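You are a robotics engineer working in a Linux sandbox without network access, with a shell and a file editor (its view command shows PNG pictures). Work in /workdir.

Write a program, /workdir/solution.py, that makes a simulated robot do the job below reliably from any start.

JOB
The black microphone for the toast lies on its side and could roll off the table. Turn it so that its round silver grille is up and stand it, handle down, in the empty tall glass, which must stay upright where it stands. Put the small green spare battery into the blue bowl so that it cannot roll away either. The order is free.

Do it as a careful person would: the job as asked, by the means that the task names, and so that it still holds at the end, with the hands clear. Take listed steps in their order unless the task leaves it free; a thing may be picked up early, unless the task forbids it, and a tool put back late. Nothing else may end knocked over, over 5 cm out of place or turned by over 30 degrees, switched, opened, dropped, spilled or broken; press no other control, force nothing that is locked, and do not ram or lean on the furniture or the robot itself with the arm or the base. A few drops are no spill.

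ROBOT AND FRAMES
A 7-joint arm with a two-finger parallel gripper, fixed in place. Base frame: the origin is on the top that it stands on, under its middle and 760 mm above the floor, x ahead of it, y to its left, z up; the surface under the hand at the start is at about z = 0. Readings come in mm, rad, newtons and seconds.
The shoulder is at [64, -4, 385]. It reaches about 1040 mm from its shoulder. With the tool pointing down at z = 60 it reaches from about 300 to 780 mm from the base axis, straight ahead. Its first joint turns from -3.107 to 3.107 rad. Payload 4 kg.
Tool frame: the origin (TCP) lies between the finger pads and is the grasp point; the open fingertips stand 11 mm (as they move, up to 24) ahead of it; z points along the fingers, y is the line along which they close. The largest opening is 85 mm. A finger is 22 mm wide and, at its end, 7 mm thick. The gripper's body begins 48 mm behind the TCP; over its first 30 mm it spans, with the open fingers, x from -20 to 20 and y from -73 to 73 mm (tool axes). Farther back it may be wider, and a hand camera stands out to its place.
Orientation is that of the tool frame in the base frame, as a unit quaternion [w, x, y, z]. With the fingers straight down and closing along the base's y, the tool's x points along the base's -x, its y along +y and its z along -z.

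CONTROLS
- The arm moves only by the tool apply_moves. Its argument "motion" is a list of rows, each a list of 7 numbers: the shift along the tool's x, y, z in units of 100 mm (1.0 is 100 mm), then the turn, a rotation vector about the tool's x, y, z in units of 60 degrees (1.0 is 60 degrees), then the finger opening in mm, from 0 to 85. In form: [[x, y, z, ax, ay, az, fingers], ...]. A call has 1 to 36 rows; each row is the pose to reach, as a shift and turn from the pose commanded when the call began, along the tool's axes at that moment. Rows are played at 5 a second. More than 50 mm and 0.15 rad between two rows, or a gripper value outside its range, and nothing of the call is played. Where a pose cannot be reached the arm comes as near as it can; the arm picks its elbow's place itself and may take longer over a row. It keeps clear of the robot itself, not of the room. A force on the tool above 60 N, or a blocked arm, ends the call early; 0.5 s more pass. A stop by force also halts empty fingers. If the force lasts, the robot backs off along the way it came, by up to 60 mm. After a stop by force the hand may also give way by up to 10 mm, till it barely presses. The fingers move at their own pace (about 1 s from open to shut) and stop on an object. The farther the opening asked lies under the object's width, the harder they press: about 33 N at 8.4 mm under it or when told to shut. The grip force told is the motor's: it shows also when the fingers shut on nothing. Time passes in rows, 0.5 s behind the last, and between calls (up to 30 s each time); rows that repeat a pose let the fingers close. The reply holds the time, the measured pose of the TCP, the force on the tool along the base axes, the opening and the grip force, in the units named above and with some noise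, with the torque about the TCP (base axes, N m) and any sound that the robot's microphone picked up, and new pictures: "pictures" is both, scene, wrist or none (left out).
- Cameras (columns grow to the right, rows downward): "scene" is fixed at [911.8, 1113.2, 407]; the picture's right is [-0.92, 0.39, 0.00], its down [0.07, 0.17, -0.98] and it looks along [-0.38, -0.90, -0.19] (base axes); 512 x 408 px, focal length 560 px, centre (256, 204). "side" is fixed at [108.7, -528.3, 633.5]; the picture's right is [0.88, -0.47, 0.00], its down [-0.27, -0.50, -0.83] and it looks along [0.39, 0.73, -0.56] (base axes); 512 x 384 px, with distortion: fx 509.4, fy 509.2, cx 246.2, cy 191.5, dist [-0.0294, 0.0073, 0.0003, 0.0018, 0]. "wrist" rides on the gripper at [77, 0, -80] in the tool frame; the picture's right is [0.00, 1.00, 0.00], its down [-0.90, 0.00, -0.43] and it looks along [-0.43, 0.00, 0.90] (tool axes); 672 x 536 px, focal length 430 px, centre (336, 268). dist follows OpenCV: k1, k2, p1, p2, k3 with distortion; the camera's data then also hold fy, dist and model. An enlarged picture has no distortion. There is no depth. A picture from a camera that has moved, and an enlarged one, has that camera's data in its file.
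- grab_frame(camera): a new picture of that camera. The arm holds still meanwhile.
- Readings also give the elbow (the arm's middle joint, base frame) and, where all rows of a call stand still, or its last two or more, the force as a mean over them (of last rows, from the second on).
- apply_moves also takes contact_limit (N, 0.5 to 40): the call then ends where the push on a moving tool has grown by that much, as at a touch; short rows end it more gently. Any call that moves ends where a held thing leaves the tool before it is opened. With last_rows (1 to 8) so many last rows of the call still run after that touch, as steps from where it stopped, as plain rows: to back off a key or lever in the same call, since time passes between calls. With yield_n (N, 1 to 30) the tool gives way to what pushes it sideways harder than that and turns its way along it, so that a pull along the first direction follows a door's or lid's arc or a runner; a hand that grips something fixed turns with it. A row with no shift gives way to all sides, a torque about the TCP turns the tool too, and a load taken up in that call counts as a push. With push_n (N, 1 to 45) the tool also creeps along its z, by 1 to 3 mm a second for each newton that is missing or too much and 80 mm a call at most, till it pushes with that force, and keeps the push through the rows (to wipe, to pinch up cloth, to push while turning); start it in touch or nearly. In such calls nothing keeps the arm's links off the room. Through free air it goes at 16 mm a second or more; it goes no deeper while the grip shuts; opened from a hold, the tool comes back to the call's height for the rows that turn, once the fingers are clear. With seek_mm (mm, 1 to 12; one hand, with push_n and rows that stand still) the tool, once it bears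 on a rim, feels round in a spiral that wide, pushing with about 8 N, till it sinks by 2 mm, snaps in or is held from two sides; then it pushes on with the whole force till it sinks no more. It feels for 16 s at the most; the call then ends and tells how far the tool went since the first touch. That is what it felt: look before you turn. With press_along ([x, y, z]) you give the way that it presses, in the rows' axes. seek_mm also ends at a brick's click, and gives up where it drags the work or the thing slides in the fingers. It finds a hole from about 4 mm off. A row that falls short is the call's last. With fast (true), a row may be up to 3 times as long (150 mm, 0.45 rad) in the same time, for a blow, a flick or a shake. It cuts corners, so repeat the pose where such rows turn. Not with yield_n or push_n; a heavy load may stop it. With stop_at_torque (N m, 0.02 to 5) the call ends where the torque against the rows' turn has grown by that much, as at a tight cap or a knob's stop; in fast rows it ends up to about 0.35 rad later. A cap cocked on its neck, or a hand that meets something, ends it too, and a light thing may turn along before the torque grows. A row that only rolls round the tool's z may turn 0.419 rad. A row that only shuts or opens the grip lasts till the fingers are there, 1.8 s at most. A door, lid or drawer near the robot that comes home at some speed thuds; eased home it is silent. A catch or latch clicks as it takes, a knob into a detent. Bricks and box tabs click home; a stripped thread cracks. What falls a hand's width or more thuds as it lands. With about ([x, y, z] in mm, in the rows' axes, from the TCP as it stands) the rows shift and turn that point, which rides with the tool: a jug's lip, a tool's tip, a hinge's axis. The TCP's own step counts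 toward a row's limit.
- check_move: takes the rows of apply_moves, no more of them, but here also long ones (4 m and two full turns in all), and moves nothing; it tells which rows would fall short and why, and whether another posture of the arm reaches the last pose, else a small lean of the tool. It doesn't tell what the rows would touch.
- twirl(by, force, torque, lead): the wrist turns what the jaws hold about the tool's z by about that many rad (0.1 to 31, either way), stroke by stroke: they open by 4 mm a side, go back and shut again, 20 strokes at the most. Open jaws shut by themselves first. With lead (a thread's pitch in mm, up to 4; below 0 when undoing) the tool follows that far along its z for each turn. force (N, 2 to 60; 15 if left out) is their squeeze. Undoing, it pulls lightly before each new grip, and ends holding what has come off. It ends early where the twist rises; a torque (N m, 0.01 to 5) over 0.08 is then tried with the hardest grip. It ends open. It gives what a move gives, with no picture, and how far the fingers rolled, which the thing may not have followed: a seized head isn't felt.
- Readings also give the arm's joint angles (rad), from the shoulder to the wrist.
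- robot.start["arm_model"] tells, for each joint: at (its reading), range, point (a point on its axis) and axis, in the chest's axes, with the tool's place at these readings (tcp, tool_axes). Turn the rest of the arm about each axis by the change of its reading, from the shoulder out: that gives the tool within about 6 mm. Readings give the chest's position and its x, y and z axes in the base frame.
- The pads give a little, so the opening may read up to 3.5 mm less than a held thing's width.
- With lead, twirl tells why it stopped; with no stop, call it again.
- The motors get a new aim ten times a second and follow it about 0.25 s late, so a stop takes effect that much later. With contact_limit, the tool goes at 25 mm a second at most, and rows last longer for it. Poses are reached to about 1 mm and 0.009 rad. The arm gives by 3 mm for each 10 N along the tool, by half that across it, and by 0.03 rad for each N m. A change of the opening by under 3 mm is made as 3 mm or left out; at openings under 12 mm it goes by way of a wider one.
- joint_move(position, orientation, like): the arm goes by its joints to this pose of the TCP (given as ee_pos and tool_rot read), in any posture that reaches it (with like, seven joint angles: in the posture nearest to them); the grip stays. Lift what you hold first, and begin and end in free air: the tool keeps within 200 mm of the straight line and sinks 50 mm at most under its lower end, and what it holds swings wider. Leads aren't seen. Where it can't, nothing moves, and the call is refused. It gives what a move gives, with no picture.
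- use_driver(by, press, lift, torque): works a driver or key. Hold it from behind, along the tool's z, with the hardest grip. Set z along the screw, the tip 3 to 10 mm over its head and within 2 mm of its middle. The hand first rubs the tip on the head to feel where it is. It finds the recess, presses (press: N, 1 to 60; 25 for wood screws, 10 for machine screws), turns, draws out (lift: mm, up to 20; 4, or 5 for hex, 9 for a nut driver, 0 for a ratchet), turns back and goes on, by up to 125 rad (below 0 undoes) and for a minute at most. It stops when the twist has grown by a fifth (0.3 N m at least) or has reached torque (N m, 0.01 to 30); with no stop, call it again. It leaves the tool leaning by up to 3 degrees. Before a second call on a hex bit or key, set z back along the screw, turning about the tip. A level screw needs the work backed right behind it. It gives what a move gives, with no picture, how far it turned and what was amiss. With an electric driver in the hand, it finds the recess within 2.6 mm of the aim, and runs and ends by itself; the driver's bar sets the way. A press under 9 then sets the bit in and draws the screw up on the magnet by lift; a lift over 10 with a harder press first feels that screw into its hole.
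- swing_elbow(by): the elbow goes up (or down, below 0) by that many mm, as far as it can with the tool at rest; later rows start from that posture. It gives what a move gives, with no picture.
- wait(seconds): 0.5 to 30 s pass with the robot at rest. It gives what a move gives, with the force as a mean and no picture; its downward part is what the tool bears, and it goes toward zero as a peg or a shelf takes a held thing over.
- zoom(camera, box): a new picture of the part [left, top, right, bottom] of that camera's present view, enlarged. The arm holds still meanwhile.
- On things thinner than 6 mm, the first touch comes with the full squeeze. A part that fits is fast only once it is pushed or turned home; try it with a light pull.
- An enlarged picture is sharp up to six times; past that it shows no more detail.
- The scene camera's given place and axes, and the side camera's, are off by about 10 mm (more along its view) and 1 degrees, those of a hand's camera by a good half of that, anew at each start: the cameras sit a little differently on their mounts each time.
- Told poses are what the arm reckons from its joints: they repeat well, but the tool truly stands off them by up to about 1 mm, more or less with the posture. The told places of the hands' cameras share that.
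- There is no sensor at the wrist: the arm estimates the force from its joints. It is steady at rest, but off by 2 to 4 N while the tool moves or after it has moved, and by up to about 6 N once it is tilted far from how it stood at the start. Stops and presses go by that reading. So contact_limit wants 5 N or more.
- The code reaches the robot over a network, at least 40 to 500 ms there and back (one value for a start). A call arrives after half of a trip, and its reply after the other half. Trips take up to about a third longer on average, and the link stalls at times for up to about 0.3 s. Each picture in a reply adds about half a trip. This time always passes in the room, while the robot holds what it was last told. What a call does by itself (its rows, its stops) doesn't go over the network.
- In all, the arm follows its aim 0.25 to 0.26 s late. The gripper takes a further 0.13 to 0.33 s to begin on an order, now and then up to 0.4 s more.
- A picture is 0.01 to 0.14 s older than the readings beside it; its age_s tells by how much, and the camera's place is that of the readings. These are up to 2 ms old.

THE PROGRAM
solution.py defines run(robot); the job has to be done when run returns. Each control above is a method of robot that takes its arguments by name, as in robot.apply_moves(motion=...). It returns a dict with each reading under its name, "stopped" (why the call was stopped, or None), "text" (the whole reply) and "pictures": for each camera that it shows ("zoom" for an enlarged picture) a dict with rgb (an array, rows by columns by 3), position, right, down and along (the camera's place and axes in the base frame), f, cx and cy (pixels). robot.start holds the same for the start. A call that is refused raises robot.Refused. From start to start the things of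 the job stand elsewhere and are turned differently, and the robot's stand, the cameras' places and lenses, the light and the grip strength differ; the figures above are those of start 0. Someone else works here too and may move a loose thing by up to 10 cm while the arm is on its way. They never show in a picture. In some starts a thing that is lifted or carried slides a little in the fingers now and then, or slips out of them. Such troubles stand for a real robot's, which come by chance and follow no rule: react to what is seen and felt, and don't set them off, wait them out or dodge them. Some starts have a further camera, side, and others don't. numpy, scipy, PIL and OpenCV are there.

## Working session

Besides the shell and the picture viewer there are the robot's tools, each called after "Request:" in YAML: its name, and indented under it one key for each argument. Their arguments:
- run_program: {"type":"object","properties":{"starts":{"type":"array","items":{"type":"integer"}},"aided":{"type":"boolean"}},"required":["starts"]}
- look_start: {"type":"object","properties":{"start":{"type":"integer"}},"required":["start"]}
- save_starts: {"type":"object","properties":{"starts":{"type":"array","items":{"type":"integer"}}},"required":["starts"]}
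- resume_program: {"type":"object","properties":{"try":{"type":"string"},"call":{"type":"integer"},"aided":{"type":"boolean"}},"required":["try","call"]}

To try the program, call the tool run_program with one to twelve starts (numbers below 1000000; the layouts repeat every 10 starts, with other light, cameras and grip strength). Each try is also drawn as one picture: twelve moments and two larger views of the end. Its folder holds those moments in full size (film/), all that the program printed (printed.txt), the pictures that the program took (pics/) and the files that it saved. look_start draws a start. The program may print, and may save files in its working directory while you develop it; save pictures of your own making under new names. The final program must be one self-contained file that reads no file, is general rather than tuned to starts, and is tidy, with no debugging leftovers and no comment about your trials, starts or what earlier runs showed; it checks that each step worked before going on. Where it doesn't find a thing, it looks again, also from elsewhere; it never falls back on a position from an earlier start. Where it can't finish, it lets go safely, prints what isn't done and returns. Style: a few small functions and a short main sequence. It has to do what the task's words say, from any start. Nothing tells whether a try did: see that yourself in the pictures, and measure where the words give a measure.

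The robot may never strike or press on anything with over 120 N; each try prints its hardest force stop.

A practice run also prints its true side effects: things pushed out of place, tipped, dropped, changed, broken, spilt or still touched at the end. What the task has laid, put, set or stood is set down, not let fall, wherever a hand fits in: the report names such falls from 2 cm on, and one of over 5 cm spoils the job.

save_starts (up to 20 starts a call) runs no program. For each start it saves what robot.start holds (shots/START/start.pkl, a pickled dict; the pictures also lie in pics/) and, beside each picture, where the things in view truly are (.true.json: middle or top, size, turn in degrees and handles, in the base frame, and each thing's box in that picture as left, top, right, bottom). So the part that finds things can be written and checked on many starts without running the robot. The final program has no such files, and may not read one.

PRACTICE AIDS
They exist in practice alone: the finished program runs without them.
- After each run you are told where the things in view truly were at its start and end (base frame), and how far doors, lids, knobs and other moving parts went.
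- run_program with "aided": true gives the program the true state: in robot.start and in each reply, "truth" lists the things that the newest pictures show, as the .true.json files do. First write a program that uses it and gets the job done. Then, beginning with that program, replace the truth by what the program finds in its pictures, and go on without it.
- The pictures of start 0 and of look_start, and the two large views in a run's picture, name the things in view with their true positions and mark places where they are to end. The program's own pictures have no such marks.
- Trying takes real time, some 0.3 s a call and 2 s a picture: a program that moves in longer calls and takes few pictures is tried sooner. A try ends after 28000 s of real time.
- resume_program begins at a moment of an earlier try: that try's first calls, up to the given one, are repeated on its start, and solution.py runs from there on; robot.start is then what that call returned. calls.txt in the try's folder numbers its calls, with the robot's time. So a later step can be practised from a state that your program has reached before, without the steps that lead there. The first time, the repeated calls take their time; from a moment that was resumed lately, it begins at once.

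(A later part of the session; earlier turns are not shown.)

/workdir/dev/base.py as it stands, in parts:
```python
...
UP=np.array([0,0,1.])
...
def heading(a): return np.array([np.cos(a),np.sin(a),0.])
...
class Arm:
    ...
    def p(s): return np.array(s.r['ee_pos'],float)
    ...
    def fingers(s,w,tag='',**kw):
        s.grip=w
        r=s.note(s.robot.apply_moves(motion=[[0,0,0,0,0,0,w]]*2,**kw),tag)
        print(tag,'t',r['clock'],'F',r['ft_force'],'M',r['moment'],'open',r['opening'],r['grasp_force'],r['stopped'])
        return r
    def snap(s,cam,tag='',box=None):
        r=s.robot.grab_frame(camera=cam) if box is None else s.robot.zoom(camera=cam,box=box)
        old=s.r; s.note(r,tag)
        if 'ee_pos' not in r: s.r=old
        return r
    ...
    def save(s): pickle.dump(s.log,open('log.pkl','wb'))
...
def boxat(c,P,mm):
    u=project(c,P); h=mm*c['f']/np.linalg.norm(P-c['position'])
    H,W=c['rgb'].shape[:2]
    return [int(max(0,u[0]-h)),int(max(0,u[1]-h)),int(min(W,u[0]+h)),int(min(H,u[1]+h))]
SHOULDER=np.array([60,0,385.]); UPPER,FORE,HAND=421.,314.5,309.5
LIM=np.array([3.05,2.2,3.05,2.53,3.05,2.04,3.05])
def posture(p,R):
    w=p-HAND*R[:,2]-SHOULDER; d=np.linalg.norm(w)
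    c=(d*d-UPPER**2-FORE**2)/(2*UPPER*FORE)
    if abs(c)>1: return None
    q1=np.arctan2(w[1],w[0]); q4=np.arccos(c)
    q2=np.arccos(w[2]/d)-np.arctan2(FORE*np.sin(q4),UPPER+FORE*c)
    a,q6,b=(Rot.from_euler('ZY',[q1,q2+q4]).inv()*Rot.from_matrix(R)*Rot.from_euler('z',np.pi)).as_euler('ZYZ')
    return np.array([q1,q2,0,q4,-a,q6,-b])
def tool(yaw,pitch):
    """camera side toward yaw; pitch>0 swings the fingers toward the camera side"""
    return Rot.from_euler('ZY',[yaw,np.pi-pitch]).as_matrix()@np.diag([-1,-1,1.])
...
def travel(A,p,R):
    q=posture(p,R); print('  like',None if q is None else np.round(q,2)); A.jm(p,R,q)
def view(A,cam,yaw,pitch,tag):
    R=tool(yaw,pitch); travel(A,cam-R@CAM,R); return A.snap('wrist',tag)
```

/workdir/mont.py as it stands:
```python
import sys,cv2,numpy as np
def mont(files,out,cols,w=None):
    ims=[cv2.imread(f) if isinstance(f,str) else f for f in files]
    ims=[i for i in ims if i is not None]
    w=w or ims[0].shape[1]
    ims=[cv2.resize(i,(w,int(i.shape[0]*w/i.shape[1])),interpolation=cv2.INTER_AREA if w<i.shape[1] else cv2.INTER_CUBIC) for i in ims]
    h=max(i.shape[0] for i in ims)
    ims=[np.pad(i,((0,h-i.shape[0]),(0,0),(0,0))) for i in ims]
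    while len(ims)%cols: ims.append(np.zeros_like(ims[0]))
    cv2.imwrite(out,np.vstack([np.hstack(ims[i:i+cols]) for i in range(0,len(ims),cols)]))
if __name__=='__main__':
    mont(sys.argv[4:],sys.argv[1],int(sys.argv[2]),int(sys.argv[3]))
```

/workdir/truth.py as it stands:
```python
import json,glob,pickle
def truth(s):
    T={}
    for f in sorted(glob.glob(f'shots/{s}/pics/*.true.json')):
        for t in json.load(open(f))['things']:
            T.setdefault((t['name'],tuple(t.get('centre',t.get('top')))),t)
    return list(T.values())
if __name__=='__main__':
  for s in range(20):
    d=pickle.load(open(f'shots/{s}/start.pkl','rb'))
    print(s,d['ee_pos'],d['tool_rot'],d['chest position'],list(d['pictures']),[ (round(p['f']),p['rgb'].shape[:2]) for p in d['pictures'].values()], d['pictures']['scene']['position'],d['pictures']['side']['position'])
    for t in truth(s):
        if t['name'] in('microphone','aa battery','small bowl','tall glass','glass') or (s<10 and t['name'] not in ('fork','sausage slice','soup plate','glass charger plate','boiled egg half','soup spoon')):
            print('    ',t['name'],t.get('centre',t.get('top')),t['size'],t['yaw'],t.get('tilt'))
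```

```bash
cd /workdir; python3 - <<'E'
s=open('dev/base.py').read()
i=s.index('def posture'); j=s.index('def tool')
s=s[:i]+'''def postures(p,R):
    w=p-HAND*R[:,2]-SHOULDER; d=np.linalg.norm(w)
    c=(d*d-UPPER**2-FORE**2)/(2*UPPER*FORE)
    if abs(c)>1: return []
    q4=np.arccos(c)
    plane=Rot.from_euler('ZY',[np.arctan2(w[1],w[0]),np.arccos(w[2]/d)-np.arctan2(FORE*np.sin(q4),UPPER+FORE*c)])
    out=[]
    for sw in (0,-.25,.25,-.5,.5):
        up=Rot.from_rotvec(w/d*sw)*plane
        q1,q2,q3=up.as_euler('ZYZ')
        if abs(q3)>np.pi/2: q1,q2,q3=q1-np.sign(q1)*np.pi,-q2,q3-np.sign(q3)*np.pi
        a,q6,b=((up*Rot.from_euler('y',q4)).inv()*Rot.from_matrix(R)*Rot.from_euler('z',np.pi)).as_euler('ZYZ')
        q=np.array([q1,q2,-q3,q4,-a,q6,-b])
        out.append((min((LIM-abs(q)).min(),abs(q6),.5)-.3*abs(sw),q))
    return out
def posture(p,R):
    o=postures(p,R)
    return max(o,key=lambda t:t[0]) if o else (-9,None)
'''+s[j:]
s=s.replace("q=posture(p,R); print('  like',None if q is None else np.round(q,2))","m,q=posture(p,R); print('  like',round(m,2),None if q is None else np.round(q,2))")
open('dev/base.py','w').write(s)
E
cat > dev/t1.py <<'E'
exec(open('dev/base.py').read())
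import sys; sys.path.insert(0,'.')
from truth import truth
np.set_printoptions(precision=2,suppress=True,linewidth=200)
phi=np.radians(28)
for s in range(10):
    T={t['name']:t for t in truth(s)}
    mic=np.array(T['microphone']['centre']); g=np.array(T['glass']['top']); ya=np.radians(T['microphone']['yaw']-90)
    a=heading(ya); R=tool(ya,-phi); p=mic+a*40
    print(s,'pick',posture(p,R),g)
    az=np.arctan2(g[1],g[0]-60)
    for rel in range(45,151,15):
        R=tool(az+np.radians(rel),np.pi/2-phi)
        qs=[posture(g+UP*h,R) for h in (150,320)]
        m=min(q[0] for q in qs)
        if m>0.1: print('    ',rel,qs[0][1],qs[1][1],round(m,2))
E
python3 dev/t1.py
```

```text
0 pick (0.5, array([ 0.79,  1.15, -0.  ,  1.42,  0.41,  0.98,  0.48])) [341.  37.  11.]
     60 [-0.88  1.   -0.    2.38 -1.21  0.98 -2.88] [-0.88  0.41 -0.    2.37 -0.95  1.27  2.81] 0.15
     75 [-1.17  1.08 -0.56  2.2  -0.56  0.72  2.71] [-0.76  0.49 -0.    2.19 -0.81  1.39  2.76] 0.18
     90 [-1.03  1.08 -0.56  2.02 -0.36  0.92  2.57] [-0.95  0.6  -0.44  2.01 -0.58  1.37  2.55] 0.33
     105 [-0.88  1.1  -0.56  1.86 -0.22  1.12  2.53] [-0.78  0.67 -0.4   1.85 -0.47  1.51  2.56] 0.35
     120 [-0.73  1.13 -0.55  1.71 -0.12  1.3   2.53] [-0.62  0.73 -0.38  1.7  -0.37  1.65  2.59] 0.31
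     135 [-0.58  1.16 -0.54  1.59 -0.02  1.45  2.56] [-0.25  0.75 -0.    1.58 -0.36  1.84  2.84] 0.2
     150 [-0.43  1.18 -0.54  1.5   0.08  1.58  2.62] [-0.13  0.79  0.    1.49 -0.25  1.92  2.93] 0.12
1 pick (0.5, array([ 0.72,  1.11, -0.  ,  1.56,  0.48,  0.87,  0.47])) [ 515. -263.   11.]
     60 [-1.43  1.11 -0.56  1.81 -1.03  0.7   2.59] [-1.07  0.65 -0.    1.8  -1.23  1.21  2.4 ] 0.31
     75 [-1.21  1.11 -0.28  1.55 -0.91  1.1   2.51] [-1.05  0.77 -0.    1.54 -1.04  1.43  2.33] 0.42
     90 [-1.    1.18 -0.    1.26 -0.91  1.48  2.53] [-1.16  0.92 -0.31  1.25 -0.72  1.53  2.18] 0.42
     105 [-1.04  1.3  -0.26  0.94 -0.56  1.64  2.37] [-1.05  1.05 -0.29  0.93 -0.63  1.82  2.18] 0.15
2 pick (0.5, array([ 1.61,  1.11, -0.  ,  1.53,  0.42,  0.91,  0.42])) [321. 174.  11.]
     60 [-0.12  1.02  0.28  2.33 -1.32  1.26 -2.87] [-0.34  0.43  0.    2.32 -1.02  1.26  2.77] 0.11
     75 [-0.64  1.08 -0.56  2.13 -0.61  0.75  2.69] [-0.24  0.51 -0.    2.12 -0.86  1.39  2.71] 0.21
     90 [-0.51  1.09 -0.56  1.95 -0.39  0.96  2.55] [-0.42  0.63 -0.42  1.94 -0.61  1.38  2.51] 0.35
     105 [-0.37  1.12 -0.55  1.77 -0.25  1.16  2.5 ] [-0.27  0.7  -0.39  1.76 -0.49  1.54  2.52] 0.35
     120 [-0.22  1.15 -0.55  1.61 -0.14  1.35  2.51] [-0.11  0.77 -0.36  1.6  -0.39  1.69  2.55] 0.27
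     135 [-0.08  1.18 -0.54  1.48 -0.04  1.52  2.55] [ 0.22  0.8  -0.    1.47 -0.39  1.89  2.81] 0.15
3 pick (0.5, array([0.79, 1.07, 0.  , 1.7 , 0.48, 0.8 , 0.37])) [ 398. -287.   11.]
     75 [-1.68  1.11 -0.56  1.8  -0.68  0.87  2.5 ] [-1.32  0.66 -0.    1.8  -1.    1.4   2.49] 0.35
     90 [-1.42  1.1  -0.28  1.57 -0.68  1.24  2.57] [-1.26  0.76 -0.    1.56 -0.85  1.59  2.47] 0.41
     105 [-1.32  1.17 -0.27  1.33 -0.53  1.46  2.53] [-1.49  0.95 -0.62  1.32 -0.41  1.6   2.18] 0.29
4 pick (0.5, array([ 0.72,  1.11, -0.  ,  1.56,  0.48,  0.87,  0.47])) [ 567. -352.   11.]
     45 [-1.03  1.03 -0.    1.77 -1.73  0.99  2.76] [-1.03  0.67 -0.    1.76 -1.49  0.98  2.32] 0.29
     60 [-1.06  1.1  -0.    1.51 -1.36  1.12  2.54] [-1.06  0.79 -0.    1.5  -1.23  1.21  2.21] 0.5
     75 [-1.06  1.2  -0.    1.19 -1.1   1.34  2.38] [-1.06  0.93 -0.    1.18 -1.06  1.47  2.13] 0.5
     90 [-1.11  1.36 -0.25  0.79 -0.72  1.54  2.19] [-1.11  1.12 -0.28  0.78 -0.75  1.68  1.98] 0.28
5 pick (0.5, array([ 0.72,  1.11, -0.  ,  1.56,  0.48,  0.87,  0.47])) [ 480. -303.   11.]
     60 [-1.55  1.11 -0.56  1.83 -1.03  0.7   2.61] [-1.18  0.64 -0.    1.82 -1.23  1.21  2.41] 0.29
     75 [-1.33  1.1  -0.28  1.57 -0.91  1.09  2.53] [-1.16  0.76 -0.    1.56 -1.04  1.42  2.35] 0.42
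     90 [-1.11  1.17 -0.    1.29 -0.9   1.47  2.55] [-1.27  0.9  -0.32  1.28 -0.72  1.53  2.2 ] 0.42
     105 [-1.15  1.29 -0.26  0.99 -0.56  1.62  2.39] [-1.16  1.03 -0.29  0.98 -0.62  1.8   2.2 ] 0.16
6 pick (0.5, array([-0.15,  1.09, -0.  ,  1.61,  0.54,  0.82,  0.49])) [ 131. -209.   11.]
     75 [-2.08  1.01  0.29  2.31 -0.95  1.17 -2.84] [-2.3   0.44 -0.    2.3  -0.68  1.38  2.86] 0.14
     90 [-2.54  1.08 -0.56  2.16 -0.26  0.86  2.61] [-2.49  0.55 -0.48  2.15 -0.5   1.35  2.63] 0.22
     105 [-2.37  1.08 -0.56  2.02 -0.15  1.03  2.57] [-2.53  0.7  -0.81  2.01 -0.29  1.39  2.41] 0.33
     120 [-2.2   1.1  -0.56  1.9  -0.06  1.19  2.56] [-2.33  0.74 -0.77  1.89 -0.21  1.52  2.44] 0.34
     135 [-2.04  1.11 -0.56  1.8   0.03  1.32  2.59] [-1.94  0.69 -0.39  1.8  -0.22  1.68  2.7 ] 0.27
     150 [-1.88  1.13 -0.55  1.73  0.11  1.43  2.62] [-1.78  0.72 -0.38  1.72 -0.13  1.76  2.77] 0.2
7 pick (0.5, array([-0.15,  1.09, -0.  ,  1.61,  0.54,  0.82,  0.49])) [  65. -255.   11.]
     60 [-2.66  1.02 -0.    2.43 -1.16  0.94 -2.83] [-2.66  0.39 -0.    2.41 -0.88  1.28  2.85] 0.1
     75 [-2.1   1.08  0.56  2.25 -1.08  1.44 -2.78] [-2.51  0.47 -0.    2.24 -0.76  1.38  2.81] 0.12
     90 [-2.77  1.08 -0.56  2.08 -0.32  0.89  2.59] [-2.7   0.58 -0.46  2.08 -0.55  1.36  2.59] 0.13
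     105 [-2.61  1.09 -0.56  1.93 -0.2   1.08  2.55] [-2.52  0.63 -0.42  1.93 -0.44  1.49  2.59] 0.29
     120 [-2.46  1.11 -0.56  1.8  -0.09  1.25  2.55] [-2.35  0.69 -0.39  1.79 -0.34  1.62  2.62] 0.35
     135 [-2.3   1.13 -0.55  1.69 -0.    1.39  2.58] [-2.19  0.73 -0.37  1.68 -0.24  1.73  2.67] 0.23
     150 [-2.15  1.15 -0.55  1.61  0.09  1.51  2.62] [-2.04  0.77 -0.36  1.6  -0.14  1.82  2.75] 0.14
8 pick (0.5, array([0.79, 1.07, 0.  , 1.7 , 0.48, 0.8 , 0.37])) [ 274. -146.   11.]
     60 [-1.69  1.01 -0.    2.42 -1.16  0.94 -2.84] [-1.69  0.4   0.    2.41 -0.89  1.28  2.85] 0.11
     75 [-1.96  1.08 -0.56  2.24 -0.51  0.7   2.72] [-1.55  0.47 -0.    2.23 -0.77  1.38  2.8 ] 0.14
     90 [-1.81  1.08 -0.56  2.08 -0.32  0.9   2.59] [-1.74  0.58 -0.46  2.07 -0.55  1.36  2.58] 0.3
     105 [-1.65  1.09 -0.56  1.92 -0.2   1.09  2.55] [-1.56  0.64 -0.42  1.92 -0.45  1.49  2.59] 0.35
     120 [-1.5   1.11 -0.55  1.79 -0.1   1.25  2.54] [-1.39  0.69 -0.39  1.78 -0.35  1.62  2.62] 0.34
     135 [-1.34  1.14 -0.55  1.68 -0.    1.4   2.57] [-1.23  0.74 -0.37  1.67 -0.25  1.74  2.67] 0.23
     150 [-1.19  1.16 -0.54  1.59  0.09  1.52  2.62] [-1.08  0.78 -0.36  1.58 -0.14  1.83  2.74] 0.13
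9 pick (0.5, array([ 0.86,  1.11, -0.  ,  1.56,  0.4 ,  0.9 ,  0.39])) [ 471. -136.   11.]
     75 [-1.32  1.11 -0.56  1.83 -0.68  0.86  2.52] [-0.95  0.64 -0.    1.83 -0.99  1.4   2.51] 0.35
     90 [-1.05  1.09 -0.28  1.6  -0.68  1.22  2.59] [-0.88  0.75  0.    1.59 -0.84  1.58  2.49] 0.39
     105 [-0.95  1.16 -0.27  1.37 -0.52  1.44  2.55] [-1.13  0.93 -0.63  1.36 -0.4   1.58  2.19] 0.31
```

```bash
cd /workdir; cat > dev/e2.py <<'E'
def run(robot):
    A=Arm(robot)
    try: go(A,robot)
    finally: A.save()
DOWN=np.radians(25.5)
def azim(p): return np.arctan2(p[1],p[0]-60)
def go(A,robot):
    T=A.T; last={}
    def rel(n):
        t=T[n]; print('   OBJ',n,t['centre'],t['yaw'],t['tilt'],'in tool',np.round(A.R.T@(np.array(t['centre'])-A.p),1))
    def watch():
        for n in('microphone','aa battery','small bowl','tall glass'):
            if n in T:
                c=np.array(T[n]['centre'])
                if n in last and np.linalg.norm(c-last[n])>2: print('   MOVED',n,last[n],c,'tcp',A.p)
                last[n]=c
    watch()
    for k,az in enumerate((-70,-35,0,35,70)):
        az=np.radians(az)
        view(A,SHOULDER*[1,1,0]+heading(az)*420+UP*540,az+(.5 if k%2 else -.3),DOWN,'survey'); watch()
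    g=np.array(T['glass']['top'])
    for y in(-1.3,0,1.3):
        view(A,g*[1,1,0]+UP*330,azim(g)+y,DOWN,'glass'); watch()
    bw=np.array(T['small bowl']['centre'])
    view(A,bw*[1,1,0]+UP*330,azim(bw),DOWN,'bowl'); watch()
    b=np.array(T['aa battery']['centre']); yb=np.radians(T['aa battery']['yaw'])
    cands=[tool(y,0) for y in(yb,yb+np.pi)]
    R=max(cands,key=lambda R:posture(b+UP*20,R)[0]+(-1 if np.linalg.norm((b+R[:,0]*77-g)[:2])<70 else 0))
    travel(A,b+UP*200,R); A.snap('wrist','bat'); watch()
    b=np.array(T['aa battery']['centre'])
    A.grip=40
    A.go(b*[1,1,0]+UP*80,R,'batnear',pictures='wrist'); watch()
    b=np.array(T['aa battery']['centre'])
    A.go(b*[1,1,0]+UP*27,R,'batat',step=10,contact_limit=8,pictures='wrist'); watch()
    A.fingers(0,'batshut',pictures='wrist'); rel('aa battery')
    A.go(A.p+UP*160,R,'batlift',pictures='wrist'); rel('aa battery')
    bw=np.array(T['small bowl']['centre']); R=tool(azim(bw),0)
    travel(A,bw*[1,1,0]+UP*180,R); A.snap('wrist','overbowl'); rel('aa battery')
    bw=np.array(T['small bowl']['centre'])
    A.go(bw*[1,1,0]+UP*55,R,'inbowl',pictures='wrist'); rel('aa battery')
    A.go(bw*[1,1,0]+UP*25,R,'touch',step=3,contact_limit=6,pictures='wrist'); rel('aa battery')
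    A.fingers(30,'batopen'); 
    A.go(bw*[1,1,0]+UP*200,R,'batdone',pictures='wrist'); rel('aa battery'); last.pop('aa battery'); watch()
    A.grip=85; A.fingers(85)
    mic=np.array(T['microphone']['centre']); ya=np.radians(T['microphone']['yaw']-90)
    view(A,mic*[1,1,0]+UP*330,azim(mic),DOWN,'mic'); watch()
    phi=np.radians(28)
    def plan():
        mic=np.array(T['microphone']['centre']); ya=np.radians(T['microphone']['yaw']-90)
        a=heading(ya); Rg=tool(ya,-phi); pg=mic+a*(148-109); pg[2]=23
        return pg-Rg[:,2]*8,Rg
    tcp,Rg=plan()
    travel(A,tcp+UP*150,Rg); A.snap('wrist','micpre'); watch(); tcp,Rg=plan()
    A.grip=60
    A.go(tcp+UP*60,Rg,'micnear',pictures='wrist'); watch(); tcp,Rg=plan()
    A.go(tcp,Rg,'micat',step=10,contact_limit=10,pictures='wrist'); watch()
    A.fingers(0,'micshut',pictures='both'); rel('microphone')
    A.go(A.p+UP*30,Rg,'lift',step=10,pictures='wrist'); rel('microphone')
    A.go(A.p+UP*260,Rg,'lift2',pictures='wrist'); rel('microphone')
    g=np.array(T['glass']['top'])
    Rp=max((tool(azim(g)+np.radians(r),np.pi/2-phi+np.radians(3)) for r in range(45,151,15)),key=lambda R:min(posture(g+UP*h,R)[0] for h in(150,320)))
    off=Rp[:,2]*8
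    travel(A,g+UP*(124+148+40)-off,Rp); A.snap('wrist','above'); rel('microphone'); last.pop('microphone'); watch()
    sc=robot.start['pictures']['scene']
    A.snap('scene','z',boxat(sc,A.p-UP*100,200))
    g=np.array(T['glass']['top'])
    A.go(g+UP*(124+148+10)-off,Rp,'atrim',pictures='wrist'); rel('microphone')
    A.go(g+UP*(148+20)-off,Rp,'in',step=15,contact_limit=6,pictures='wrist'); rel('microphone')
    r=A.go(g+UP*(148-10)-off,Rp,'down',step=2,contact_limit=6,pictures='wrist'); rel('microphone')
    A.snap('scene','z',boxat(sc,g+UP*120,150))
    A.fingers(65,'open',pictures='wrist'); rel('microphone')
    A.go(A.p-Rp[:,2]*100,Rp,'back',step=15,pictures='wrist'); rel('microphone')
    A.snap('scene','z',boxat(sc,g+UP*120,150))
E
cat dev/base.py dev/e2.py > solution.py
```

```text
(no output)
```

Request:
run_program:
  starts: [0,5]
  aided: true

```text
start 0: the program crashed; ended at 40 s after 13 calls; force stops 0; side effects: none; picture: runs/003_start0/film.png
truly, at the start (base frame, mm): microphone middle [451.0, 209.0, 21.0], turned 180.0 degrees; glass top [341.0, 37.0, 11.0], turned -157.0 degrees; aa battery middle [547.0, -169.0, 7.0], turned 82.0 degrees; small bowl middle [670.0, 20.0, 31.0], turned -90.0 degrees; fork middle [351.0, 419.0, 6.0], turned -88.0 degrees; sausage slice middle [165.0, 347.0, 13.0], turned -90.0 degrees; soup plate middle [148.0, 371.0, 24.0], turned -1.0 degrees; glass charger plate middle [150.0, 370.0, 10.0], turned 96.0 degrees; boiled egg half middle [129.0, 373.0, 17.0], turned -98.0 degrees; tall glass middle [341.0, 37.0, 68.0], turned -157.0 degrees; soup spoon middle [653.0, 420.0, 7.0], turned -90.0 degrees
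truly, at the end (base frame, mm): microphone middle [451.0, 209.0, 21.0], turned 180.0 degrees; glass top [341.0, 37.0, 11.0], turned -157.0 degrees; aa battery middle [547.0, -169.0, 7.0], turned 82.0 degrees; small bowl middle [670.0, 20.0, 31.0], turned -90.0 degrees; tall glass middle [341.0, 37.0, 68.0], turned -157.0 degrees; sausage slice middle [165.0, 347.0, 13.0], turned -90.0 degrees; fork middle [351.0, 419.0, 6.0], turned -88.0 degrees; soup plate middle [148.0, 371.0, 24.0], turned -1.0 degrees; glass charger plate middle [150.0, 370.0, 10.0], turned 96.0 degrees; boiled egg half middle [129.0, 373.0, 17.0], turned -98.0 degrees
  like 0.5 [-1.03 -0.09 -0.    1.95  0.26  0.9  -0.61]
jm 8.9 [-0.2 -0.  -0. ] [-1.011, -0.091, 0.024, 1.95, 0.262, 0.902, -0.614] None
  like 0.5 [-0.9  -0.04  0.    1.91 -0.38  0.99  0.95]
jm 14.7 [ 0.1 -0.1  0.1] [-0.789, -0.044, 0.112, 1.906, -0.367, 0.99, 0.946] None
  like 0.5 [ 0.19 -0.09 -0.    1.95  0.26  0.9  -0.61]
jm 20.7 [ 0.2  0.  -0.1] [0.082, -0.089, -0.091, 1.946, 0.239, 0.897, -0.581] None
  like 0.5 [ 0.32 -0.04 -0.    1.91 -0.38  0.99  0.95]
jm 26.5 [-0.3  0.5  0.2] [0.265, -0.04, -0.052, 1.902, -0.377, 0.991, 0.958] None
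  like 0.5 [ 1.41 -0.09 -0.    1.95  0.26  0.9  -0.61]
jm 32.4 [-0.3 -0.1  0.2] [1.414, -0.089, 0.003, 1.944, 0.26, 0.908, -0.607] None
  like 0.22 [ 0.73  0.34 -0.    2.31  0.64  0.75 -2.43]
jm 38.9 [ 0.5  0.1 -0. ] [0.747, 0.339, 0.028, 2.307, 0.627, 0.749, -2.409] None
  like -0.26 [ 0.13  0.05 -0.    2.79  3.14  0.15 -3.14]
Traceback (most recent call last):
  File "solution.py", line 84, in run
    try: go(A,robot)
         ~~^^^^^^^^^
  File "solution.py", line 104, in go
    view(A,g*[1,1,0]+UP*330,azim(g)+y,DOWN,'glass'); watch()
    ~~~~^^^^^^^^^^^^^^^^^^^^^^^^^^^^^^^^^^^^^^^^^^^
  File "solution.py", line 81, in view
    R=tool(yaw,pitch); travel(A,cam-R@CAM,R); return A.snap('wrist',tag)
                       ~~~~~~^^^^^^^^^^^^^^^
  File "solution.py", line 79, in travel
    m,q=posture(p,R); print('  like',round(m,2),None if q is None else np.round(q,2)); A.jm(p,R,q)
                                                                                       ~~~~^^^^^^^
  File "solution.py", line 44, in jm
    r=s.note(s.robot.joint_move(position=[float(x) for x in p],orientation=[float(x) for x in Rot.from_matrix(R).as_quat(scalar_first=True)],**kw),'jm')
             ~~~~~~~~~~~~~~~~~~^^^^^^^^^^^^^^^^^^^^^^^^^^^^^^^^^^^^^^^^^^^^^^^^^^^^^^^^^^^^^^^^^^^^^^^^^^^^^^^^^^^^^^^^^^^^^^^^^^^^^^^^^^^^^^^^^^^
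Refused: it found no way there; nothing moved

start 5: the program ran to its end; ended at 119 s after 50 calls; force stops 0; side effects: none; picture: runs/003_start5/film.png
truly, at the start (base frame, mm): microphone middle [451.0, 159.0, 21.0], turned 180.0 degrees; glass top [480.0, -303.0, 11.0], turned -105.0 degrees; aa battery middle [449.0, -99.0, 7.0], turned -97.0 degrees; small bowl middle [670.0, -30.0, 31.0], turned -90.0 degrees; tall glass middle [480.0, -303.0, 68.0], turned -105.0 degrees; fork middle [650.0, -303.0, 6.0], turned 93.0 degrees
truly, at the end (base frame, mm): microphone middle [303.0, -333.0, 22.0], turned -88.0 degrees; glass top [486.0, -303.0, 11.0], turned -104.0 degrees; aa battery middle [671.0, -26.0, 11.0], turned -3.0 degrees; small bowl middle [670.0, -30.0, 31.0], turned -90.0 degrees; tall glass middle [487.0, -303.0, 68.0], turned -104.0 degrees; fork middle [650.0, -303.0, 6.0], turned 93.0 degrees
-1.8, -0.8, 0.9] M [0.2, -0.22, -0.06] open 60.5 0.1 q [0.738, 0.969, 0.021, 1.58, 0.424, 0.977, 0.541] None
micat t 98.8 err [-0.1  0.1  0.1] 0.004 F [-1.0, -0.6, 0.2] M [0.04, -0.05, -0.1] open 60.5 0.1 q [0.745, 1.089, 0.033, 1.557, 0.44, 0.883, 0.499] None
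micshut t 100.4 F [-1.4, -0.4, 0.2] M [0.09, -0.08, -0.1] open 37.6 34.2 None
   OBJ microphone [451.0, 159.0, 21.0] -180.0 87 in tool [-33.5  -0.1  28.5]
lift t 101.7 err [-0.1  0.2  0.3] 0.006 F [-0.7, 0.1, -3.4] M [-0.08, -0.06, -0.11] open 35.2 33.5 q [0.733, 1.026, 0.017, 1.569, 0.431, 0.932, 0.527] None
   OBJ microphone [451.0, 164.0, 40.0] -177.0 76 in tool [-24.1   0.1  36.2]
lift2 t 104.1 err [-0.9 -0.3 -0.1] 0.005 F [-1.9, -0.1, -3.6] M [-0.06, -0.36, -0.04] open 35.2 33.7 q [0.702, 0.606, -0.038, 1.417, 0.377, 1.47, 0.726] None
   OBJ microphone [450.0, 164.0, 300.0] -178.0 76 in tool [-24.    0.   35.9]
  like 0.5 [-1.18  0.8  -0.    1.56 -1.06  1.46  2.39]
jm 111.3 [ 0.  -0.4  0.3] [-1.208, 0.798, -0.037, 1.552, -1.035, 1.445, 2.377] None
   OBJ microphone [493.0, -292.0, 286.0] 138.0 13 in tool [-26.4  -0.5  39.5]
atrim t 112.5 err [-0.4 -0.  -0.2] 0.007 F [-1.4, -1.3, -2.8] M [0.08, -0.14, -0.19] open 35.2 34.1 q [-1.204, 0.848, -0.024, 1.58, -1.059, 1.414, 2.452] None
   OBJ microphone [493.0, -292.0, 255.0] 138.0 13 in tool [-27.1  -0.3  39.6]
in t 114.0 err [  0.2   1.2 103.1] 0.006 F [-2.1, -0.5, -1.1] M [-0.19, -0.09, -0.27] open 35.2 34.0 q [-1.203, 0.866, -0.026, 1.585, -1.059, 1.4, 2.47] stopped in row 2: the force on the tool changed by as much as was asked; the commanded pose now lies on the row's line, as far along as the tool got
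   OBJ microphone [494.0, -291.0, 245.0] 138.0 13 in tool [-26.2   0.1  39.6]
down t 115.2 err [8.000e-01 1.000e-01 1.328e+02] 0.007 F [-2.6, -1.1, 0.2] M [0.06, -0.17, -0.29] open 35.2 33.9 q [-1.204, 0.873, -0.03, 1.576, -1.059, 1.405, 2.468] stopped in row 2: the force on the tool changed by as much as was asked; the commanded pose now lies on the row's line, as far along as the tool got
   OBJ microphone [495.0, -292.0, 245.0] 138.0 13 in tool [-26.1   0.4  39.6]
open t 117.0 F [-2.6, -0.9, -0.2] M [0.08, -0.32, -0.22] open 65.6 0.1 None
   OBJ microphone [485.0, -299.0, 243.0] 138.0 20 in tool [-32.3   0.1  30.3]
back t 119.0 err [0.1 0.6 0.8] 0.003 F [-2.0, -0.8, 0.1] M [-0.04, -0.19, -0.31] open 65.6 0.1 q [-1.337, 0.85, 0.012, 1.422, -0.955, 1.607, 2.389] None
   OBJ microphone [303.0, -333.0, 22.0] -88.0 87 in tool [-302.   -87.6   77.3]
```

```bash
cd /workdir; cut -c1-210 runs/003_start5/printed.txt; cat > lg.py <<'E'
import pickle,sys,cv2
from mont import mont
def load(d): return pickle.load(open(d+'/log.pkl','rb'))
def pics(d,tags,cam=None):
    out=[]
    for t,r in load(d):
        if t in tags:
            for c,p in r['pictures'].items():
                if (cam is None and c in('wrist','zoom')) or c==cam:
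                    im=cv2.cvtColor(p['rgb'],cv2.COLOR_RGB2BGR); cv2.putText(im,t,(5,20),0,.7,(0,0,255),2); out.append(im)
    return out
if __name__=='__main__':
    mont([i for d in sys.argv[4].split(',') for i in pics(d,sys.argv[5:])],sys.argv[1],int(sys.argv[2]),int(sys.argv[3]))
E
python3 lg.py v/a.png 3 640 runs/003_start5 survey glass bowl;  python3 lg.py v/b.png 4 480 runs/003_start5 mic micpre micnear micat micshut lift lift2 above atrim in z
```

```text
  like 0.5 [-1.03 -0.09 -0.    1.95  0.26  0.9  -0.61]
jm 6.5 [0.3 0.2 0.4] [-0.962, -0.093, 0.065, 1.948, 0.272, 0.908, -0.625] None
  like 0.5 [-0.9  -0.04  0.    1.91 -0.38  0.99  0.95]
jm 12.0 [-0.3  0.3 -0. ] [-0.742, -0.045, 0.154, 1.908, -0.361, 0.988, 0.937] None
  like 0.5 [ 0.19 -0.09 -0.    1.95  0.26  0.9  -0.61]
jm 17.3 [ 0.2  0.3 -0.4] [0.108, -0.087, -0.072, 1.946, 0.251, 0.899, -0.597] None
  like 0.5 [ 0.32 -0.04 -0.    1.91 -0.38  0.99  0.95]
jm 22.7 [-0.2  0.4 -0.3] [0.288, -0.04, -0.028, 1.902, -0.379, 0.993, 0.955] None
  like 0.5 [ 1.41 -0.09 -0.    1.95  0.26  0.9  -0.61]
jm 28.1 [ 0.4 -0.2 -0. ] [1.356, -0.086, -0.044, 1.941, 0.248, 0.908, -0.597] None
  like 0.5 [-0.29  0.68 -0.    1.62  0.55  0.96 -1.98]
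jm 33.4 [-0.4  0.1  0.3] [-0.29, 0.679, 0.012, 1.611, 0.541, 0.956, -1.967] None
  like 0.25 [ 0.04  0.6   0.93  2.13 -1.35  0.51  1.26]
jm 43.6 [-0.2  0.3 -0.5] [0.016, 0.555, 0.895, 2.15, -1.311, 0.475, 1.241] None
  like 0.5 [-0.96  0.68 -0.    1.62 -0.55  0.96  1.98]
jm 47.0 [ 0.4 -0.5 -0.2] [-0.977, 0.681, -0.026, 1.614, -0.539, 0.949, 1.976] None
  like 0.35 [ 0.46  0.71  0.79  1.83 -1.11  0.55  0.95]
jm 51.5 [-0.2 -0.2 -0. ] [0.438, 0.668, 0.744, 1.847, -1.061, 0.52, 0.923] None
  like 0.5 [-0.25  0.49  0.    1.95  0.    0.7  -1.44]
jm 59.1 [-0.1  0.6 -0.4] [-0.22, 0.49, 0.038, 1.95, -0.021, 0.703, -1.421] None
batnear t 60.8 err [0.3 0.1 0.3] 0.008 F [-1.2, -1.0, 0.2] M [0.13, -0.19, -0.21] open 40.5 0.0 q [-0.237, 0.777, 0.026, 2.012, -0.065, 0.36, -1.374] None
batat t 63.6 err [ 0.5 -0.3  0.2] 0.006 F [-1.2, -1.4, 0.9] M [0.11, -0.17, -0.17] open 40.5 0.0 q [-0.232, 0.909, 0.026, 2.012, -0.084, 0.216, -1.367] None
batshut t 65.4 F [-1.1, -1.5, 0.7] M [0.11, -0.16, -0.15] open 14.1 33.4 None
   OBJ aa battery [450.0, -99.0, 7.0] -97.0 3 in tool [-0.4 -0.7 20. ]
batlift t 67.4 err [-0.5 -0.3  0.8] 0.006 F [-0.7, -0.4, -1.2] M [-0.06, -0.11, -0.2] open 14.1 33.4 q [-0.236, 0.525, 0.021, 1.972, -0.014, 0.641, -1.431] None
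   OBJ aa battery [449.0, -100.0, 168.0] -97.0 3 in tool [ 0.4 -0.3 19.8]
  like 0.5 [-0.05  0.92 -0.    1.15 -0.    1.07 -0.  ]
jm 72.3 [-0.2  0.3 -0.3] [-0.056, 0.922, -0.009, 1.148, 0.007, 1.075, -0.003] None
   OBJ aa battery [670.0, -29.0, 160.0] -3.0 3 in tool [ 0.2 -0.7 19.7]
inbowl t 74.0 err [ 0.4 -0.4  0. ] 0.003 F [-1.1, -0.3, 0.8] M [-0.08, -0.15, -0.05] open 14.1 33.9 q [-0.054, 1.107, -0.005, 1.19, 0.005, 0.846, -0.003] None
   OBJ aa battery [671.0, -30.0, 36.0] -3.0 3 in tool [ 0.6 -0.4 19. ]
touch t 77.1 err [ 0.1 -0.7  6. ] 0.007 F [-0.5, -0.7, 0.3] M [0.09, 0.09, -0.28] open 14.1 34.5 q [-0.051, 1.148, -0.002, 1.185, 0.009, 0.808, -0.002] stopped in row 11: the force on the tool changed by as muc
   OBJ aa battery [671.0, -30.0, 11.0] -3.0 2 in tool [ 0.9 -0.9 20. ]
batopen t 78.7 F [-0.3, -0.7, -0.1] M [0.08, 0.09, -0.28] open 29.9 0.1 None
batdone t 80.5 err [-1.2  0.2 -0.6] 0.005 F [-0.2, -0.1, -1.1] M [0.07, -0.01, -0.09] open 29.9 0.2 q [-0.051, 0.894, -0.003, 1.136, 0.009, 1.112, -0.002] None
   OBJ aa battery [671.0, -26.0, 11.0] -3.0 32 in tool [  2.   -4.7 188.4]
 t 82.5 F [-0.3, 0.8, -0.4] M [-0.18, 0.02, -0.27] open 85.1 0.1 None
  like 0.04 [ 0.95  0.35  0.71  2.41 -1.58  0.25  1.58]
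jm 87.8 [-0.4 -0.3 -0.1] [0.923, 0.321, 0.675, 2.438, -1.613, 0.23, 1.625] None
  like 0.5 [ 0.73  0.8  -0.    1.56  0.4   1.15  0.61]
jm 94.4 [ 0.7 -0.4 -0.5] [0.721, 0.803, 0.003, 1.559, 0.387, 1.147, 0.623] None
micnear t 95.8 err [ 0.  -0.3  0. ] 0.007 F [-1.8, -0.8, 0.9] M [0.2, -0.22, -0.06] open 60.5 0.1 q [0.738, 0.969, 0.021, 1.58, 0.424, 0.977, 0.541] None
micat t 98.8 err [-0.1  0.1  0.1] 0.004 F [-1.0, -0.6, 0.2] M [0.04, -0.05, -0.1] open 60.5 0.1 q [0.745, 1.089, 0.033, 1.557, 0.44, 0.883, 0.499] None
micshut t 100.4 F [-1.4, -0.4, 0.2] M [0.09, -0.08, -0.1] open 37.6 34.2 None
   OBJ microphone [451.0, 159.0, 21.0] -180.0 87 in tool [-33.5  -0.1  28.5]
lift t 101.7 err [-0.1  0.2  0.3] 0.006 F [-0.7, 0.1, -3.4] M [-0.08, -0.06, -0.11] open 35.2 33.5 q [0.733, 1.026, 0.017, 1.569, 0.431, 0.932, 0.527] None
   OBJ microphone [451.0, 164.0, 40.0] -177.0 76 in tool [-24.1   0.1  36.2]
lift2 t 104.1 err [-0.9 -0.3 -0.1] 0.005 F [-1.9, -0.1, -3.6] M [-0.06, -0.36, -0.04] open 35.2 33.7 q [0.702, 0.606, -0.038, 1.417, 0.377, 1.47, 0.726] None
   OBJ microphone [450.0, 164.0, 300.0] -178.0 76 in tool [-24.    0.   35.9]
  like 0.5 [-1.18  0.8  -0.    1.56 -1.06  1.46  2.39]
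jm 111.3 [ 0.  -0.4  0.3] [-1.208, 0.798, -0.037, 1.552, -1.035, 1.445, 2.377] None
   OBJ microphone [493.0, -292.0, 286.0] 138.0 13 in tool [-26.4  -0.5  39.5]
atrim t 112.5 err [-0.4 -0.  -0.2] 0.007 F [-1.4, -1.3, -2.8] M [0.08, -0.14, -0.19] open 35.2 34.1 q [-1.204, 0.848, -0.024, 1.58, -1.059, 1.414, 2.452] None
   OBJ microphone [493.0, -292.0, 255.0] 138.0 13 in tool [-27.1  -0.3  39.6]
in t 114.0 err [  0.2   1.2 103.1] 0.006 F [-2.1, -0.5, -1.1] M [-0.19, -0.09, -0.27] open 35.2 34.0 q [-1.203, 0.866, -0.026, 1.585, -1.059, 1.4, 2.47] stopped in row 2: the force on the tool changed by as muc
   OBJ microphone [494.0, -291.0, 245.0] 138.0 13 in tool [-26.2   0.1  39.6]
down t 115.2 err [8.000e-01 1.000e-01 1.328e+02] 0.007 F [-2.6, -1.1, 0.2] M [0.06, -0.17, -0.29] open 35.2 33.9 q [-1.204, 0.873, -0.03, 1.576, -1.059, 1.405, 2.468] stopped in row 2: the force on the tool cha
   OBJ microphone [495.0, -292.0, 245.0] 138.0 13 in tool [-26.1   0.4  39.6]
open t 117.0 F [-2.6, -0.9, -0.2] M [0.08, -0.32, -0.22] open 65.6 0.1 None
   OBJ microphone [485.0, -299.0, 243.0] 138.0 20 in tool [-32.3   0.1  30.3]
back t 119.0 err [0.1 0.6 0.8] 0.003 F [-2.0, -0.8, 0.1] M [-0.04, -0.19, -0.31] open 65.6 0.1 q [-1.337, 0.85, 0.012, 1.422, -0.955, 1.607, 2.389] None
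   OBJ microphone [303.0, -333.0, 22.0] -88.0 87 in tool [-302.   -87.6   77.3]
```

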